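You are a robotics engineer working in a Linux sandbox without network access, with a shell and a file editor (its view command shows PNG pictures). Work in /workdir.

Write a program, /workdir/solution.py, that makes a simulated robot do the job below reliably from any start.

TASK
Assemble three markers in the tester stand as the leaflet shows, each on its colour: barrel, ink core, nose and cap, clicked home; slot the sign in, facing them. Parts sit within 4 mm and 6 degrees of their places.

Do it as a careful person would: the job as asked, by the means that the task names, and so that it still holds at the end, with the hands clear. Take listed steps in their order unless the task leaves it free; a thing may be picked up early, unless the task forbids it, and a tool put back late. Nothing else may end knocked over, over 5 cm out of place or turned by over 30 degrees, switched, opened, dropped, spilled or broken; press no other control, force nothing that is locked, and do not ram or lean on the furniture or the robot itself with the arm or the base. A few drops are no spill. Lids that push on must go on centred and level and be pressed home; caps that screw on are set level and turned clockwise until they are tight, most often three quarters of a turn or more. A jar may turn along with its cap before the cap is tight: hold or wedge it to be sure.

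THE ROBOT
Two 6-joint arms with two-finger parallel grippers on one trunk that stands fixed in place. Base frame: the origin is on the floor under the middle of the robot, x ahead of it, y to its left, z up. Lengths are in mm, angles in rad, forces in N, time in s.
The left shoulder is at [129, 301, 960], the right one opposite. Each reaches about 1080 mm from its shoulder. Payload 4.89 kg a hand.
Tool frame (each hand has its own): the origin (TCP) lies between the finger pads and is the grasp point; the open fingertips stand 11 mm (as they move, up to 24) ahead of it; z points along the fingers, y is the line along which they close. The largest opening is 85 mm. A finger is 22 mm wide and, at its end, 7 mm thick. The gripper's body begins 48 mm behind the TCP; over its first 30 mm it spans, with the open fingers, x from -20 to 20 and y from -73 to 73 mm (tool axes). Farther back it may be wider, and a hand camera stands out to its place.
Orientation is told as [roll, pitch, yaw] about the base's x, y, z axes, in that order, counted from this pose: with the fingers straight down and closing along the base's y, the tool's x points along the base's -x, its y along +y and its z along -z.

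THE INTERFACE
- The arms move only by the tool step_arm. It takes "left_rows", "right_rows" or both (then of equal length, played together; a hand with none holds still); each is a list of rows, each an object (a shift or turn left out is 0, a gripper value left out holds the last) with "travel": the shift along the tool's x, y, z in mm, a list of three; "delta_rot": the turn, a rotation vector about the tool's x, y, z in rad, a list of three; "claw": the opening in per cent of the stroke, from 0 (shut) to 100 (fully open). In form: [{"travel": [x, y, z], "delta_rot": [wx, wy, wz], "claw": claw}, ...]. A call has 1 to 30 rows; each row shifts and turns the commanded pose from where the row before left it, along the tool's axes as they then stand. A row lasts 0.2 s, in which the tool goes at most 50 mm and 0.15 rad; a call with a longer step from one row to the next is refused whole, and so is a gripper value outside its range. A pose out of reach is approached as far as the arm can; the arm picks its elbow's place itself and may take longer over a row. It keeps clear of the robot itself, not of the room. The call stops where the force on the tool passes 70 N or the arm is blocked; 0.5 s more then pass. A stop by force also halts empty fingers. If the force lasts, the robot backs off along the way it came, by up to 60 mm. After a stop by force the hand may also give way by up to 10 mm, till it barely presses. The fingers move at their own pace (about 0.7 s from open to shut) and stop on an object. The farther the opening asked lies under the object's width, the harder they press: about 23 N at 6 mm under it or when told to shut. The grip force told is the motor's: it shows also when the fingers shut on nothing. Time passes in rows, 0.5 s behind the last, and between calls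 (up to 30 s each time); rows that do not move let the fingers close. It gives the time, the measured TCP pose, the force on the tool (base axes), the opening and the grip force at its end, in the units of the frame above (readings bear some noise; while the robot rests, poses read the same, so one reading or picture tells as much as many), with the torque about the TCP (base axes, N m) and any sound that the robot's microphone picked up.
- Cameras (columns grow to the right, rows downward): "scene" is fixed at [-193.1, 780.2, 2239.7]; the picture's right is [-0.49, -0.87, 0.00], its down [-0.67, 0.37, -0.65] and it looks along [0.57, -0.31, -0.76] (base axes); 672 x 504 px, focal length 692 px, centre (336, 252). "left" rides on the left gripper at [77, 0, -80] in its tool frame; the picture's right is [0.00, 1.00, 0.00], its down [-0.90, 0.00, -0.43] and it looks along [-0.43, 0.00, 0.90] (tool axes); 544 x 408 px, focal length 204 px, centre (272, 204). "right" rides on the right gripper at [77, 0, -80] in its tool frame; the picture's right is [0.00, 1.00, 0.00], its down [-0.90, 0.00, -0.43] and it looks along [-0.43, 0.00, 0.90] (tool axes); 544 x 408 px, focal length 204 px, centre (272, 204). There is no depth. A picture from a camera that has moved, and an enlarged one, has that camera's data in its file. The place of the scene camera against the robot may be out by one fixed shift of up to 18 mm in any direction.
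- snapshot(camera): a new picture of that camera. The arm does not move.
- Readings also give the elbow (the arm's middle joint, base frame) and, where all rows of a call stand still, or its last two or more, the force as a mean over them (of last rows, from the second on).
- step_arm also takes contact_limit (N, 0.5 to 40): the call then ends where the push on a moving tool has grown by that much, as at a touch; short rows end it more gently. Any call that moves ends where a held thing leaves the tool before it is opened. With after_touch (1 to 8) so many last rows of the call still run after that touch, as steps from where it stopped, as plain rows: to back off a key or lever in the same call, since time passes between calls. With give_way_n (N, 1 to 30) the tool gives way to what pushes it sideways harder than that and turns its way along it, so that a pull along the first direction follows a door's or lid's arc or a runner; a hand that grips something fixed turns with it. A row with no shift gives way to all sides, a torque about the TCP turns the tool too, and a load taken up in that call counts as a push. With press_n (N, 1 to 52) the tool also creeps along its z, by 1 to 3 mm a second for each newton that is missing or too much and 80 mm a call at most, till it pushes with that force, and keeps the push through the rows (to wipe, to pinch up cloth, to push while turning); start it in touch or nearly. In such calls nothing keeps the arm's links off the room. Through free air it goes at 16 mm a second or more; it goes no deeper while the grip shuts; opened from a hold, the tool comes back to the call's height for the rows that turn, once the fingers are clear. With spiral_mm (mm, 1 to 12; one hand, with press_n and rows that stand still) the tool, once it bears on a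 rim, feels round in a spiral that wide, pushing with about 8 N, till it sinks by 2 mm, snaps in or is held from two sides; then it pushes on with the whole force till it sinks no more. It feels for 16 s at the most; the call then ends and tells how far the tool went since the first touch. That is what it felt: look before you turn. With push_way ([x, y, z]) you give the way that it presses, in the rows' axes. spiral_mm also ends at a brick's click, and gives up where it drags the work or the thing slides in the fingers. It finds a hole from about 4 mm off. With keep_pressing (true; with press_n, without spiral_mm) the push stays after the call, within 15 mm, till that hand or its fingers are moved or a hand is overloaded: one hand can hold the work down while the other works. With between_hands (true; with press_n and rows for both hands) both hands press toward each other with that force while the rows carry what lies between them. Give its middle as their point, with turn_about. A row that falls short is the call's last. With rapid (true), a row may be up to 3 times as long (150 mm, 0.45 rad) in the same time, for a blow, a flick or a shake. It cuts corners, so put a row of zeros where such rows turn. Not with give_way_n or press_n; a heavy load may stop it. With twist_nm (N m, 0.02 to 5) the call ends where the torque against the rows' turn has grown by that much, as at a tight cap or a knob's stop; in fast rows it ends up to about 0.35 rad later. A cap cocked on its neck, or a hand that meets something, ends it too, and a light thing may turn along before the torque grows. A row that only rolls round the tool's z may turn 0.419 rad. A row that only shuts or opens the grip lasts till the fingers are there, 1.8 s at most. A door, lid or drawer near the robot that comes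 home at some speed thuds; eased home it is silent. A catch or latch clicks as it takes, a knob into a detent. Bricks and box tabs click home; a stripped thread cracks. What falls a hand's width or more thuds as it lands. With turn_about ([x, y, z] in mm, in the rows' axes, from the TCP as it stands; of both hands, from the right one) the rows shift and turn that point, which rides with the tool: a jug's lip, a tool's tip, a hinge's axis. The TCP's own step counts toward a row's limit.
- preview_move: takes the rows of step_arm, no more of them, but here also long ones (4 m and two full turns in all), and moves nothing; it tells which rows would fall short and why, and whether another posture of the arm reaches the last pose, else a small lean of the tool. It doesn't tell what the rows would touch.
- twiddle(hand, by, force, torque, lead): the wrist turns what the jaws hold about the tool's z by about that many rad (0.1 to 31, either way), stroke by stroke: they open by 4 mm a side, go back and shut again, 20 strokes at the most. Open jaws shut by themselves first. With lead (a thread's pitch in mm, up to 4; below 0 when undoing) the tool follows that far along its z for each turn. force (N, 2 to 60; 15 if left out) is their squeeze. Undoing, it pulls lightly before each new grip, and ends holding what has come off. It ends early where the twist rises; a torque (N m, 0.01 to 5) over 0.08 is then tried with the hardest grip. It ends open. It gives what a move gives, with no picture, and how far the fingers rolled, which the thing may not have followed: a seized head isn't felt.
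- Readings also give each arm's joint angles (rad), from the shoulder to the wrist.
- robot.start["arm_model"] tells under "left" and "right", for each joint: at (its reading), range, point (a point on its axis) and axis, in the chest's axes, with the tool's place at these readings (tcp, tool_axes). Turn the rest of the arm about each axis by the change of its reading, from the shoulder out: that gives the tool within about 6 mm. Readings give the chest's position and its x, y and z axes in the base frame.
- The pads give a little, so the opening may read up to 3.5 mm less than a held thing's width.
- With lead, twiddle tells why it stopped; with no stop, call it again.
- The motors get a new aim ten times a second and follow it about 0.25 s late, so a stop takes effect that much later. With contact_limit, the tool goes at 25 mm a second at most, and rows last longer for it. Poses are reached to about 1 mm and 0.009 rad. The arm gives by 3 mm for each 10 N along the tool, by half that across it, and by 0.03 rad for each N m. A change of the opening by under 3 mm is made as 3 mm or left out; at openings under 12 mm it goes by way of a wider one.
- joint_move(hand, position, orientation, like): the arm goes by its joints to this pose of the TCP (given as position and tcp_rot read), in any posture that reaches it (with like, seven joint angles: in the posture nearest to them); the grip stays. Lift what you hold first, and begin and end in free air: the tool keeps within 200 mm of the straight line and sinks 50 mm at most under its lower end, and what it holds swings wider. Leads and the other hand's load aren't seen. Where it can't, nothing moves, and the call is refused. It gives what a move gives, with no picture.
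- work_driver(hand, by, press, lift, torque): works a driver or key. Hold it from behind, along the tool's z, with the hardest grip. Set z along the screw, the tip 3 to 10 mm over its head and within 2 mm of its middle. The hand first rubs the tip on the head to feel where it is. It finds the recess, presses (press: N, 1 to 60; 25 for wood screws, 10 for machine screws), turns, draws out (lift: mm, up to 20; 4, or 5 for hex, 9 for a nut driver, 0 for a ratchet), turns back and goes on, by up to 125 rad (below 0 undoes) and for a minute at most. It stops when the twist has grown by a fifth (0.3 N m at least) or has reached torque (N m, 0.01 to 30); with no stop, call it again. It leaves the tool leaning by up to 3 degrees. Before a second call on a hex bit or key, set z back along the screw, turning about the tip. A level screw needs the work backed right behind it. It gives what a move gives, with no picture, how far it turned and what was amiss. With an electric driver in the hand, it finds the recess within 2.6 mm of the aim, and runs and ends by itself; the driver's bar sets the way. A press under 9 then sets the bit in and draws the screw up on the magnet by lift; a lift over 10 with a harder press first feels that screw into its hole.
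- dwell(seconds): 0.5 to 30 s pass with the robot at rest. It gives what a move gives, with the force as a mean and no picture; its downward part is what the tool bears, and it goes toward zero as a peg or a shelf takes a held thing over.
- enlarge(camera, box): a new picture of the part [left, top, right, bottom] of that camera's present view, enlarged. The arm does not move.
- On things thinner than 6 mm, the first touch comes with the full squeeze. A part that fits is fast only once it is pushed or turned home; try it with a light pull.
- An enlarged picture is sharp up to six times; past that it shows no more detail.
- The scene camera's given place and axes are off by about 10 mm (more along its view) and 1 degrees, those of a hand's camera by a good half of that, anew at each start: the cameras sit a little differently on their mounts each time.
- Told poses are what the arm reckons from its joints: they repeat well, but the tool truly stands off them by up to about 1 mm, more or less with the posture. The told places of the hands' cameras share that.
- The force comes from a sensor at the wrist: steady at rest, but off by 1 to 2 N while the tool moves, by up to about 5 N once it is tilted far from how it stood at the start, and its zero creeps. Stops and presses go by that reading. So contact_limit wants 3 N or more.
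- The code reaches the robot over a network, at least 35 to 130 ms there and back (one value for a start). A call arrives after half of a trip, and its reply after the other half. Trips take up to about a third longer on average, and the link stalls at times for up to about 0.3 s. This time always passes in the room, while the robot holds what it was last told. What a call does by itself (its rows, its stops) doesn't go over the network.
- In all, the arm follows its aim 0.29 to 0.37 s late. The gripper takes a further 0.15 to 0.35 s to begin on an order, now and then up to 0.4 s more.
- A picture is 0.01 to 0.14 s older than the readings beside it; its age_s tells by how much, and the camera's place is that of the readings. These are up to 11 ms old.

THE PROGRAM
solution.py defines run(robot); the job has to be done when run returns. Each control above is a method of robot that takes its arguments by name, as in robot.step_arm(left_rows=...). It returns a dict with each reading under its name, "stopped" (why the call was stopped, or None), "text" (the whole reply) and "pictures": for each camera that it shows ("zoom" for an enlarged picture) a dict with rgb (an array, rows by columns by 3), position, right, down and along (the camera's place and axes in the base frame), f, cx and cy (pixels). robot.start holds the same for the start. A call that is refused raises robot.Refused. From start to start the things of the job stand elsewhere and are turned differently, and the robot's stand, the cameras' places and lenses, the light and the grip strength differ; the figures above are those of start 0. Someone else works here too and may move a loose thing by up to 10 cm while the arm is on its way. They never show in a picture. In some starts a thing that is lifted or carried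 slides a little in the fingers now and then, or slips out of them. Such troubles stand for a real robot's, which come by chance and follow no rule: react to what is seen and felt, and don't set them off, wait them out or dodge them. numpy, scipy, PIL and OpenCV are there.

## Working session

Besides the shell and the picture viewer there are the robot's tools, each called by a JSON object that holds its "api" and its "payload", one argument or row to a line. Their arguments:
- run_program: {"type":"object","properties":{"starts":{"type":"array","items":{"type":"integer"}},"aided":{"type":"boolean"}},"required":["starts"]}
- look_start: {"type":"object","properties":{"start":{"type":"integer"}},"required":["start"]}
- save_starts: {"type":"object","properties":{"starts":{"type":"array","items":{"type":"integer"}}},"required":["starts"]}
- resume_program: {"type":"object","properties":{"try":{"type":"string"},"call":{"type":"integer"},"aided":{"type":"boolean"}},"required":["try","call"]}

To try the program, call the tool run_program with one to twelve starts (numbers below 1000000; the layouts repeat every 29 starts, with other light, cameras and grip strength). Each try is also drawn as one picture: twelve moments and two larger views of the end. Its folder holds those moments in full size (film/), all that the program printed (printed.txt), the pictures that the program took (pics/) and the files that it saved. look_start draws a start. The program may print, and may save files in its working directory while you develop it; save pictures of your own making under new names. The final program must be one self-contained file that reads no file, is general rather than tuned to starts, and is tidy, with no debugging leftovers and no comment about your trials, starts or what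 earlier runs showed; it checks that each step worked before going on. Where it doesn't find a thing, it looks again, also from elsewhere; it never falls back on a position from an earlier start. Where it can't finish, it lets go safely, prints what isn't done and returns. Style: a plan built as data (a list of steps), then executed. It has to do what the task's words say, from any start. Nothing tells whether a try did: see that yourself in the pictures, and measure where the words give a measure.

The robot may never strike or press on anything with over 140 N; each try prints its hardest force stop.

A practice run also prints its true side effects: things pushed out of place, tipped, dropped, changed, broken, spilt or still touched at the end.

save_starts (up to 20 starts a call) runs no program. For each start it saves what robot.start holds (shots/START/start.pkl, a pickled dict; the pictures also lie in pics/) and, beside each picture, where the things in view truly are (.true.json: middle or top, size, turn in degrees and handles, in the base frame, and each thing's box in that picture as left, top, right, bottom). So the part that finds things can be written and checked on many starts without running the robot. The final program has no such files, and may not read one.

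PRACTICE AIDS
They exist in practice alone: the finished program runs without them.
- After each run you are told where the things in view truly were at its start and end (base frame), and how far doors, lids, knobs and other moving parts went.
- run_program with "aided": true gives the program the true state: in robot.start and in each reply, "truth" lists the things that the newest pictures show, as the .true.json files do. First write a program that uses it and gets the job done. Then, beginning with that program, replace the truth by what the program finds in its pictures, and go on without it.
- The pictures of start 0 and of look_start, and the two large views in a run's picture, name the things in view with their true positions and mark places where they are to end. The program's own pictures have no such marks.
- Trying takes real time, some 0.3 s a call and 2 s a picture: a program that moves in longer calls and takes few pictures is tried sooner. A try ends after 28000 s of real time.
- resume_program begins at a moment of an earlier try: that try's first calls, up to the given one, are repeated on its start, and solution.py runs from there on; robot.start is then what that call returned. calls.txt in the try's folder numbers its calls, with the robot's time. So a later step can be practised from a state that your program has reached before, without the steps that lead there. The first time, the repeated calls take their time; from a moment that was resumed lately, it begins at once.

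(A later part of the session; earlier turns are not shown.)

```bash
cd /workdir; ls; ls runs | tail -20; wc -l src/*.py; for s in 106 110 55 19; do echo "#### $s"; grep -E '===|regrip|lower_sign|watch|track_sign|TRUTH' runs/034_start$s/log.txt | cut -c1-220 | head -90; done
```

```text
__pycache__
build.sh
dev
pics
runs
shots
solution.py
solution_026.py
src
src_v1
src_v2
src_v3
src_v4
start0
v
026_start108
026_start109
026_start110
026_start111
027_start103
028_start103
029_start103
030_start103
031_start103
032_start106
032_start110
032_start55
033_start106
033_start110
033_start19
033_start55
034_start106
034_start110
034_start19
034_start55
  178 src/a_kit.py
  278 src/b_vision.py
  167 src/c_hand.py
  885 src/d_job.py
   83 src/z_debug.py
 1591 total
#### 106
  57.6 #35    look 11 watch_sign
  57.6 #35     refine watch yellow d [-0.    4.87 12.8 ] roll 0.3 share 0.92 rival 0.00 0.8s err [-0.  5. 12.]
  59.4 #36 === SLIP row 3 of 9 n 2 at [942.9 527.5 898.9]
  61.9 #38    look 12 watch_sign
  61.9 #38     refine watch yellow d [ -0.     0.66 -52.51] roll -0.1 share 0.99 rival 0.28 0.7s err [ 1.  1. -1.]
  61.9 #38    track_sign lowest -41.2 slid True
  68.9 #42    regrip_sign done
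  68.9 #43       TRUTH tester sign [943.0, 477.0, 895.0] 4 -90.0
  71.4 #44    look 13 watch_sign
  71.4 #44     refine watch yellow d [-0.    0.51 -0.42] roll -0.1 share 0.89 rival 0.50 0.6s err [ 0.  1. -0.]
  71.4 #44    track_sign lowest 10.7 slid False
  71.4 #45    look 14 watch_sign
  71.4 #45     refine watch yellow d [-0.    0.53 -0.44] roll -0.1 share 0.90 rival 0.50 0.8s err [ 0.  1. -0.]
  71.4 #45    track_sign lowest 10.7 slid False
  71.4 #46       TRUTH tester sign [940.0, 444.0, 896.0] 4 -90.0
  74.2 #47    look 15 watch_sign
  74.2 #47     refine watch yellow d [-0.    0.5   0.02] roll -0.1 share 0.91 rival 0.48 1.1s err [ 0.  1. -1.]
  74.2 #47    track_sign lowest 10.6 slid False
  74.2 #48       TRUTH tester sign [938.0, 409.0, 896.0] 3 -90.0
  76.7 #49    look 16 watch_sign
  76.7 #49     refine watch yellow d [-0.    0.35 -0.26] roll -0.1 share 0.88 rival 0.45 1.2s err [-0.  1. -0.]
  76.7 #49    track_sign lowest 11.4 slid False
  76.7 #50       TRUTH tester sign [936.0, 376.0, 896.0] 3 -90.0
  79.2 #51    look 17 watch_sign
  79.2 #51     refine watch yellow d [-0.    0.61 -0.32] roll -0.2 share 0.85 rival 0.00 0.8s err [ 0.  1. -0.]
  79.2 #51    track_sign lowest 11.4 slid False
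  79.2 #52       TRUTH tester sign [933.0, 343.0, 897.0] 3 -90.0
  81.6 #53    look 18 watch_sign
  81.6 #53     refine watch yellow d [-0.    0.6  -0.53] roll -0.1 share 0.78 rival 0.00 0.8s err [-0.  0. -1.]
  81.6 #53    track_sign lowest 12.0 slid False
  81.6 #54       TRUTH tester sign [931.0, 308.0, 897.0] 3 -90.0
  84.0 #55    look 19 watch_sign
  84.0 #55     refine watch yellow d [-0.    1.07 -0.74] roll -0.1 share 0.74 rival 0.40 0.9s err [ 1.  2. -1.]
  84.0 #55    track_sign lowest 11.9 slid False
  84.0 #56       TRUTH tester sign [930.0, 274.0, 896.0] 2 -90.0
  86.5 #57    look 20 watch_sign
  86.5 #57     refine watch yellow d [-0.    0.56 -0.61] roll -0.2 share 0.80 rival 0.40 1.2s err [-0.  1. -1.]
  86.5 #57    track_sign lowest 11.0 slid False
  86.5 #58       TRUTH tester sign [927.0, 247.0, 897.0] 2 -90.0
  88.8 #59    look 21 watch_sign
  88.8 #59     refine watch yellow d [-0.    0.74 -0.8 ] roll -0.2 share 0.82 rival 0.41 0.7s err [ 0.  1. -1.]
  88.8 #59    track_sign lowest 12.5 slid False
  88.8 #60 === READY slid False err [ 1. -0.  0.] tilt 2 hold [ -0. -19. 147.]
  88.8 #61       TRUTH tester sign [942.0, 478.0, 897.0] 3 -90.0
  92.9 #61 === ARM 61.94364544240418
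  92.9 #62    look 23 watch_sign
  92.9 #62     refine watch yellow d [-0.    1.12 -0.1 ] roll -0.0 share 0.90 rival 0.49 1.0s err [-0.  1. -0.]
  92.9 #62    track_sign lowest 12.1 slid False
  92.9 #63       TRUTH tester sign [940.0, 444.0, 898.0] 3 -90.0
  95.4 #64    look 24 watch_sign
  95.4 #64     refine watch yellow d [-0.    1.45 -0.21] roll -0.1 share 0.90 rival 0.50 0.8s err [-0.  1. -1.]
  95.4 #64    track_sign lowest 12.8 slid False
  95.4 #64 === SLIP row 5 of 11 n 2 at [936.5 494.8 953.3]
  95.4 #65       TRUTH tester sign [940.0, 427.0, 862.0] 3 -90.0
  99.3 #66    look 25 watch_sign
  99.3 #66     refine watch yellow d [ -0.    18.45 -36.11] roll 0.4 share 1.00 rival 0.44 1.1s err [-0.  1. -1.]
  99.3 #66    track_sign lowest -23.2 slid True
  99.3 #67       TRUTH tester sign [940.0, 427.0, 897.0] 3 -90.0
 101.8 #68       TRUTH tester sign [938.0, 394.0, 897.0] 3 -90.0
 103.9 #69    look 26 watch_sign
 103.9 #69     refine watch yellow d [-0.    0.64 -0.35] roll -0.1 share 0.96 rival 0.00 0.8s err [-0.  1. -1.]
 103.9 #69    track_sign lowest 11.7 slid True
 103.9 #70       TRUTH tester sign [935.0, 360.0, 897.0] 3 -90.0
 106.3 #71    look 27 watch_sign
 106.3 #71     refine watch yellow d [-0.    0.71 -0.36] roll -0.1 share 0.92 rival 0.00 0.9s err [ 0.  1. -1.]
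 106.3 #71    track_sign lowest 11.3 slid True
 106.3 #72       TRUTH tester sign [932.0, 326.0, 896.0] 2 -90.0
 108.8 #73    look 28 watch_sign
 108.8 #73     refine watch yellow d [-0.    0.69 -0.01] roll -0.0 share 0.86 rival 0.47 0.8s err [ 0.  1. -1.]
 108.8 #73    track_sign lowest 10.9 slid True
 108.8 #74       TRUTH tester sign [930.0, 293.0, 897.0] 3 -90.0
 111.3 #75    look 29 watch_sign
 111.3 #75     refine watch yellow d [-0.    0.75 -0.51] roll -0.0 share 0.85 rival 0.49 1.2s err [ 0.  1. -1.]
 111.3 #75    track_sign lowest 11.7 slid True
 111.3 #76       TRUTH tester sign [929.0, 259.0, 896.0] 2 -90.0
 113.9 #77    look 30 watch_sign
 113.9 #77     refine watch yellow d [-0.    1.09 -0.6 ] roll -0.0 share 0.89 rival 0.48 0.8s err [-0.  2. -1.]
 113.9 #77    track_sign lowest 11.3 slid True
 113.9 #78       TRUTH tester sign [927.0, 247.0, 897.0] 2 -90.0
 115.6 #79    look 31 watch_sign
 115.6 #79     refine watch yellow d [-0.    0.94 -0.44] roll 0.0 share 0.89 rival 0.46 0.8s err [ 0.  1. -1.]
 115.6 #79    track_sign lowest 12.2 slid True
 115.6 #80    look 32 watch_sign
 115.6 #80     refine watch yellow d [-0.    1.06 -0.61] roll 0.0 share 0.89 rival 0.47 1.1s err [ 0.  1. -1.]
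 115.6 #80    track_sign lowest 12.2 slid True
 115.6 #82       TRUTH tester sign [928.0, 248.0, 884.0] 2 -90.0
 119.0 #83       TRUTH tester sign [926.0, 248.0, 884.0] 4 -90.0
 121.0 #84       TRUTH tester sign [924.0, 248.0, 884.0] 4 -91.0
 123.3 #85       TRUTH tester sign [928.0, 248.0, 884.0] 3 -90.0
 124.6 #85    regrip_sign done
#### 110
  53.8 #32    look 11 watch_sign
  53.8 #32     refine watch yellow d [ 0.   -8.26  9.55] roll -0.3 share 0.67 rival 0.00 1.0s err [-1. -8.  9.]
  55.5 #33 === SLIP row 1 of 9 n 2 at [942.8 577.5 899. ]
  55.5 #34       TRUTH tester sign [943.0, 527.0, 878.0] 4 -90.0
  58.0 #35    look 12 watch_sign
  58.0 #35     refine watch yellow d [  0.     0.9  -18.06] roll 0.7 share 0.72 rival 0.41 0.6s err [ 0.  0. -1.]
  58.0 #35    track_sign lowest -7.4 slid True
  58.0 #36    look 13 watch_sign
  58.0 #36     refine watch yellow d [ 0.    0.14 -0.05] roll 0.0 share 0.73 rival 0.42 0.6s err [ 0.  0. -1.]
  58.0 #36    track_sign lowest -7.4 slid True
  58.0 #37       TRUTH tester sign [943.0, 527.0, 897.0] 4 -90.0
  60.3 #38       TRUTH tester sign [940.0, 494.0, 897.0] 3 -90.0
  62.4 #39    look 14 watch_sign
  62.4 #39     refine watch yellow d [ 0.    0.52 -0.44] roll 0.1 share 0.73 rival 0.43 0.6s err [ 0.  1. -1.]
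  62.4 #39    track_sign lowest 11.4 slid True
  62.4 #40       TRUTH tester sign [939.0, 460.0, 898.0] 3 -90.0
  64.7 #41    look 15 watch_sign
  64.7 #41     refine watch yellow d [ 0.    1.1  -0.78] roll -0.0 share 0.73 rival 0.00 0.6s err [ 0.  1. -2.]
  64.7 #41    track_sign lowest 12.3 slid True
  64.7 #42       TRUTH tester sign [936.0, 426.0, 897.0] 3 -90.0
  67.1 #43    look 16 watch_sign
  67.1 #43     refine watch yellow d [ 0.    1.36 -0.6 ] roll 0.0 share 0.72 rival 0.00 0.7s err [-0.  1. -2.]
  67.1 #43    track_sign lowest 11.6 slid True
  67.1 #44       TRUTH tester sign [934.0, 392.0, 897.0] 3 -90.0
  69.4 #45    look 17 watch_sign
  69.4 #45     refine watch yellow d [ 0.    1.37 -0.81] roll -0.0 share 0.72 rival 0.00 0.6s err [ 0.  2. -2.]
  69.4 #45    track_sign lowest 11.6 slid True
  69.4 #46       TRUTH tester sign [932.0, 358.0, 897.0] 3 -90.0
  71.8 #47    look 18 watch_sign
  71.8 #47     refine watch yellow d [ 0.    2.02 -0.83] roll -0.0 share 0.72 rival 0.42 0.7s err [ 0.  2. -2.]
  71.8 #47    track_sign lowest 11.5 slid True
  71.8 #48       TRUTH tester sign [929.0, 325.0, 897.0] 2 -90.0
  74.2 #49    look 19 watch_sign
  74.2 #49     refine watch yellow d [ 0.    2.35 -1.22] roll -0.1 share 0.73 rival 0.43 0.7s err [ 0.  2. -2.]
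  74.2 #49    track_sign lowest 11.6 slid True
  74.2 #50       TRUTH tester sign [928.0, 298.0, 896.0] 2 -90.0
  76.3 #51    look 20 watch_sign
  76.3 #51     refine watch yellow d [ 0.    2.58 -0.91] roll -0.1 share 0.73 rival 0.40 0.9s err [-0.  3. -2.]
  76.3 #51    track_sign lowest 10.7 slid True
  76.3 #53       TRUTH tester sign [929.0, 298.0, 885.0] 2 -90.0
  79.2 #54       TRUTH tester sign [926.0, 298.0, 884.0] 4 -90.0
  82.0 #56       TRUTH tester sign [928.0, 298.0, 884.0] 3 -90.0
  83.3 #56    regrip_sign done
  83.3 #57    look 22 watch_sign
  83.3 #57     refine watch yellow d [ 0.    2.78 -2.37] roll 0.3 share 0.71 rival 0.40 0.8s err [ 0.  3. -2.]
  83.3 #57    track_sign lowest 0.0 slid False
  83.3 #58       TRUTH tester sign [928.0, 298.0, 896.0] 3 -90.0
  85.1 #59 === READY slid True err [-0. -0.  0.] tilt 3 hold [ -0. -20. 147.]
  85.1 #60       TRUTH tester sign [913.0, 522.0, 897.0] 3 -90.0
  88.8 #60 === ARM 91.67245683264494
  88.8 #61    look 24 watch_sign
  88.8 #61     refine watch yellow d [ 0.   -0.42 -1.28] roll 0.4 share 0.71 rival 0.43 0.8s err [-1. -1. -1.]
  88.8 #61    track_sign lowest 13.0 slid False
  88.8 #62       TRUTH tester sign [914.0, 487.0, 897.0] 3 -90.0
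  91.2 #63    look 25 watch_sign
  91.2 #63     refine watch yellow d [ 0.    0.25 -1.81] roll 0.3 share 0.71 rival 0.47 1.1s err [ 0.  1. -1.]
  91.2 #63    track_sign lowest 13.4 slid False
  91.2 #64       TRUTH tester sign [917.0, 454.0, 896.0] 3 -90.0
  93.7 #65    look 26 watch_sign
  93.7 #65     refine watch yellow d [ 0.    0.78 -1.89] roll 0.3 share 0.71 rival 0.43 1.0s err [ 0.  1. -1.]
  93.7 #65    track_sign lowest 12.1 slid False
  93.7 #65 === SLIP row 4 of 11 n 3 at [914.3 504.4 951.8]
  93.7 #66       TRUTH tester sign [986.0, 593.0, 768.0] 92 -10.0
#### 55
  54.1 #34    look 11 watch_sign
  54.1 #34     refine watch yellow d [-0.   -8.11  5.28] roll 0.0 share 0.92 rival 0.00 0.7s err [ 1. -7.  5.]
  55.9 #35 === SLIP row 1 of 9 n 2 at [894.1 527.9 899.5]
  55.9 #36       TRUTH tester sign [895.0, 481.0, 877.0] 4 -90.0
  58.3 #37    look 12 watch_sign
  58.3 #37     refine watch yellow d [ -0.     3.84 -18.24] roll -1.5 share 0.97 rival 0.47 0.6s err [0. 0. 0.]
  58.3 #37    track_sign lowest -9.3 slid True
  58.3 #38    look 13 watch_sign
  58.3 #38     refine watch yellow d [-0.    0.12 -0.08] roll 0.0 share 0.97 rival 0.43 0.7s err [ 0.  1. -0.]
  58.3 #38    track_sign lowest -9.3 slid True
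  58.3 #39       TRUTH tester sign [895.0, 481.0, 899.0] 4 -90.0
  60.5 #40       TRUTH tester sign [892.0, 447.0, 898.0] 3 -90.0
  62.5 #41    look 14 watch_sign
  62.5 #41     refine watch yellow d [-0.    0.21 -0.08] roll 0.0 share 0.97 rival 0.49 0.8s err [0. 1. 0.]
  62.5 #41    track_sign lowest 11.9 slid True
  62.5 #42       TRUTH tester sign [890.0, 414.0, 899.0] 3 -90.0
  64.9 #43    look 15 watch_sign
  64.9 #43     refine watch yellow d [-0.    0.42 -0.14] roll -0.0 share 0.97 rival 0.47 0.6s err [ 1.  1. -0.]
  64.9 #43    track_sign lowest 12.6 slid True
  64.9 #44       TRUTH tester sign [888.0, 379.0, 898.0] 3 -90.0
  67.2 #45    look 16 watch_sign
  67.2 #45     refine watch yellow d [-0.    0.13 -0.07] roll -0.1 share 0.96 rival 0.00 0.6s err [ 0.  0. -1.]
  67.2 #45    track_sign lowest 11.7 slid True
  67.2 #46       TRUTH tester sign [885.0, 344.0, 898.0] 3 -90.0
  69.5 #47    look 17 watch_sign
  69.5 #47     refine watch yellow d [-0.    0.4   0.15] roll -0.1 share 0.88 rival 0.48 0.7s err [ 1.  1. -1.]
  69.5 #47    track_sign lowest 11.5 slid True
  69.5 #48       TRUTH tester sign [882.0, 310.0, 897.0] 3 -90.0
  71.8 #49    look 18 watch_sign
  71.8 #49     refine watch yellow d [-0.    1.13 -0.32] roll -0.1 share 0.81 rival 0.45 0.7s err [ 1.  1. -0.]
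  71.8 #49    track_sign lowest 11.9 slid True
  71.8 #50       TRUTH tester sign [880.0, 275.0, 896.0] 2 -90.0
  74.2 #51    look 19 watch_sign
  74.2 #51     refine watch yellow d [-0.    1.1  -0.09] roll -0.0 share 0.78 rival 0.44 1.0s err [ 1.  2. -0.]
  74.2 #51    track_sign lowest 11.2 slid True
  74.2 #52       TRUTH tester sign [878.0, 250.0, 893.0] 4 -90.0
  76.3 #53    look 20 watch_sign
  76.3 #53     refine watch yellow d [-0.    4.41 -4.49] roll 3.4 share 0.82 rival 0.47 1.0s err [ 1.  2. -1.]
  76.3 #53    track_sign lowest 3.7 slid True
  76.3 #54       TRUTH tester sign [878.0, 251.0, 901.0] 4 -90.0
  78.1 #55       TRUTH tester sign [879.0, 247.0, 897.0] 2 -90.0
  79.1 #56    look 21 watch_sign
  79.1 #56     refine watch yellow d [-0.   -0.05 -0.05] roll 0.0 share 0.85 rival 0.47 0.8s err [ 1.  1. -0.]
  79.1 #56    track_sign lowest 12.1 slid True
  79.1 #58       TRUTH tester sign [878.0, 248.0, 884.0] 2 -90.0
  82.1 #59       TRUTH tester sign [876.0, 247.0, 884.0] 4 -90.0
  85.0 #61       TRUTH tester sign [878.0, 248.0, 884.0] 2 -90.0
  86.3 #61    regrip_sign done
  86.3 #62    look 23 watch_sign
  86.3 #62     refine watch yellow d [-0.    1.5  -1.23] roll 0.1 share 0.79 rival 0.41 0.8s err [ 1.  1. -0.]
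  86.3 #62    track_sign lowest -0.0 slid False
  86.3 #63       TRUTH tester sign [878.0, 248.0, 896.0] 2 -90.0
  88.0 #64 === READY slid True err [1. 0. 0.] tilt 2 hold [ -0. -20. 147.]
  88.0 #65       TRUTH tester sign [891.0, 477.0, 897.0] 3 -90.0
  91.8 #65 === ARM 77.2214948176194
  91.8 #66    look 25 watch_sign
  91.8 #66     refine watch yellow d [-0.    0.14 -1.2 ] roll 0.2 share 0.91 rival 0.48 0.9s err [ 1.  0. -0.]
  91.8 #66    track_sign lowest 12.9 slid False
  91.8 #67       TRUTH tester sign [889.0, 442.0, 897.0] 3 -90.0
  94.1 #68    look 26 watch_sign
  94.1 #68     refine watch yellow d [-0.    0.4  -1.07] roll 0.2 share 0.90 rival 0.44 1.0s err [ 1.  1. -0.]
  94.1 #68    track_sign lowest 12.8 slid False
  94.1 #69       TRUTH tester sign [887.0, 409.0, 897.0] 3 -90.0
  96.5 #70    look 27 watch_sign
  96.5 #70     refine watch yellow d [-0.    0.6  -1.23] roll 0.1 share 0.90 rival 0.48 0.8s err [ 1.  1. -0.]
  96.5 #70    track_sign lowest 13.2 slid False
  96.5 #70 === SLIP row 1 of 7 n 2 at [884.3 458.6 953.9]
  96.5 #71       TRUTH tester sign [887.0, 390.0, 878.0] 13 -91.0
  98.9 #72    look 28 watch_sign
  98.9 #72     refine watch yellow d [ -0.    15.6  -20.19] roll -13.2 share 0.98 rival 0.15 0.8s err [ 0.  0. -1.]
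  98.9 #72    track_sign lowest -20.7 slid True
  98.9 #73       TRUTH tester sign [886.0, 390.0, 910.0] 14 -90.0
 101.3 #74       TRUTH tester sign [884.0, 352.0, 906.0] 10 -91.0
 103.7 #75    look 29 watch_sign
 103.7 #75     refine watch yellow d [-0.    0.03 -0.23] roll 0.1 share 1.00 rival 0.52 0.9s err [ 1.  1. -1.]
 103.7 #75    track_sign lowest 10.5 slid True
 103.7 #76       TRUTH tester sign [883.0, 314.0, 902.0] 7 -90.0
 106.5 #77    look 30 watch_sign
 106.5 #77     refine watch yellow d [-0.    0.35 -0.48] roll 0.1 share 0.85 rival 0.47 0.7s err [ 0.  2. -0.]
 106.5 #77    track_sign lowest 10.6 slid True
 106.5 #78       TRUTH tester sign [880.0, 275.0, 899.0] 4 -90.0
 109.3 #79    look 31 watch_sign
 109.3 #79     refine watch yellow d [-0.    0.62 -0.22] roll 0.1 share 0.81 rival 0.47 1.0s err [ 1.  1. -1.]
 109.3 #79    track_sign lowest 10.5 slid True
 109.3 #80       TRUTH tester sign [878.0, 248.0, 897.0] 2 -90.0
 111.7 #81    look 32 watch_sign
 111.7 #81     refine watch yellow d [-0.    0.83 -0.31] roll 0.1 share 0.84 rival 0.48 1.1s err [ 1.  2. -1.]
 111.7 #81    track_sign lowest 12.0 slid True
 111.7 #82    look 33 watch_sign
 111.7 #82     refine watch yellow d [-0.    0.82 -0.12] roll 0.1 share 0.83 rival 0.48 1.0s err [ 1.  2. -0.]
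#### 19
  57.7 #35    look 11 watch_sign
  57.7 #35     refine watch yellow d [-0.    4.55  4.49] roll 0.4 share 0.91 rival 0.00 0.8s err [-0.  4.  4.]
  59.6 #36 === SLIP row 1 of 9 n 3 at [942.3 526.4 898.8]
  59.6 #37       TRUTH tester sign [944.0, 477.0, 868.0] 4 -90.0
  62.2 #38    look 12 watch_sign
  62.2 #38     refine watch yellow d [ -0.     1.39 -28.84] roll 0.3 share 0.88 rival 0.42 0.7s err [ 0.  1. -1.]
  62.2 #38    track_sign lowest -17.5 slid True
  62.2 #39    look 13 watch_sign
  62.2 #39     refine watch yellow d [-0.    0.1  -0.09] roll -0.0 share 0.84 rival 0.32 0.7s err [ 0.  1. -1.]
  62.2 #39    track_sign lowest -17.5 slid True
  62.2 #40       TRUTH tester sign [944.0, 478.0, 897.0] 4 -90.0
  64.6 #41       TRUTH tester sign [941.0, 444.0, 897.0] 4 -90.0
  66.7 #42    look 14 watch_sign
  66.7 #42     refine watch yellow d [-0.   -0.18  0.09] roll -0.2 share 0.83 rival 0.38 0.7s err [ 0.  0. -1.]
  66.7 #42    track_sign lowest 11.7 slid True
  66.7 #43       TRUTH tester sign [939.0, 410.0, 897.0] 4 -90.0
  69.1 #44    look 15 watch_sign
  69.1 #44     refine watch yellow d [-0.   -0.32  0.16] roll -0.2 share 0.88 rival 0.46 0.6s err [ 0.  0. -1.]
  69.1 #44    track_sign lowest 11.8 slid True
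  69.1 #45       TRUTH tester sign [936.0, 377.0, 896.0] 3 -90.0
  71.5 #46    look 16 watch_sign
  71.5 #46     refine watch yellow d [-0.   -0.26  0.28] roll -0.2 share 0.85 rival 0.00 0.8s err [-1.  0. -1.]
  71.5 #46    track_sign lowest 10.4 slid True
  71.5 #47       TRUTH tester sign [934.0, 343.0, 897.0] 3 -90.0
  73.9 #48    look 17 watch_sign
  73.9 #48     refine watch yellow d [-0.    0.17  0.27] roll -0.2 share 0.77 rival 0.00 0.7s err [ 0.  1. -1.]
  73.9 #48    track_sign lowest 11.3 slid True
  73.9 #49       TRUTH tester sign [932.0, 310.0, 897.0] 3 -90.0
  76.5 #50    look 18 watch_sign
  76.5 #50     refine watch yellow d [-0.    0.06  0.65] roll -0.2 share 0.78 rival 0.47 1.0s err [-0.  0. -0.]
  76.5 #50    track_sign lowest 11.3 slid True
  76.5 #51       TRUTH tester sign [930.0, 276.0, 897.0] 2 -90.0
  79.0 #52    look 19 watch_sign
  79.0 #52     refine watch yellow d [-0.    0.69  0.42] roll -0.3 share 0.79 rival 0.41 0.9s err [-0.  1.  0.]
  79.0 #52    track_sign lowest 12.2 slid True
  79.0 #53       TRUTH tester sign [928.0, 246.0, 897.0] 2 -90.0
  81.2 #54    look 20 watch_sign
  81.2 #54     refine watch yellow d [-0.    0.21  0.41] roll -0.2 share 0.81 rival 0.47 0.7s err [-0.  1. -0.]
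  81.2 #54    track_sign lowest 11.7 slid True
  81.2 #56       TRUTH tester sign [927.0, 248.0, 884.0] 2 -90.0
  84.1 #57       TRUTH tester sign [925.0, 248.0, 884.0] 4 -90.0
  87.3 #59       TRUTH tester sign [927.0, 248.0, 884.0] 2 -91.0
  88.6 #59    regrip_sign done
  88.6 #60    look 22 watch_sign
  88.6 #60     refine watch yellow d [-0.    1.26 -0.85] roll -0.1 share 0.77 rival 0.38 1.2s err [ 0.  1. -1.]
  88.6 #60    track_sign lowest -0.0 slid False
  88.6 #61       TRUTH tester sign [927.0, 248.0, 895.0] 2 -90.0
  90.5 #62 === READY slid True err [ 0. -0.  1.] tilt 2 hold [  0. -20. 147.]
  90.5 #63       TRUTH tester sign [931.0, 476.0, 897.0] 3 -90.0
  94.3 #63 === ARM 146.0404744812163
  94.3 #64    look 24 watch_sign
  94.3 #64     refine watch yellow d [-0.   -0.54 -1.3 ] roll -0.0 share 0.90 rival 0.44 1.0s err [-0. -0. -1.]
  94.3 #64    track_sign lowest 13.0 slid False
  94.3 #65       TRUTH tester sign [931.0, 442.0, 897.0] 3 -90.0
  96.7 #66    look 25 watch_sign
  96.7 #66     refine watch yellow d [-0.    0.01 -1.22] roll -0.2 share 0.89 rival 0.44 1.1s err [ 0. -0. -1.]
  96.7 #66    track_sign lowest 13.1 slid False
  96.7 #67       TRUTH tester sign [930.0, 407.0, 897.0] 3 -90.0
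  99.1 #68    look 26 watch_sign
  99.1 #68     refine watch yellow d [-0.   -0.26 -0.94] roll -0.3 share 0.87 rival 0.45 0.7s err [ 0.  0. -1.]
  99.1 #68    track_sign lowest 12.7 slid False
  99.1 #69       TRUTH tester sign [930.0, 373.0, 897.0] 3 -90.0
 101.5 #70    look 27 watch_sign
 101.5 #70     refine watch yellow d [-0.   -0.07 -1.07] roll -0.3 share 0.81 rival 0.00 0.8s err [ 0.  0. -0.]
 101.5 #70    track_sign lowest 13.6 slid False
 101.5 #71       TRUTH tester sign [929.0, 339.0, 897.0] 3 -90.0
 104.0 #72    look 28 watch_sign
 104.0 #72     refine watch yellow d [-0.    0.19 -1.23] roll -0.3 share 0.74 rival 0.00 0.8s err [ 0.  0. -0.]
 104.0 #72    track_sign lowest 13.7 slid False
 104.0 #72 === SLIP row 2 of 9 n 3 at [926.4 389.1 953.9]
 104.0 #73       TRUTH tester sign [992.0, 542.0, 765.0] 89 7.0
```

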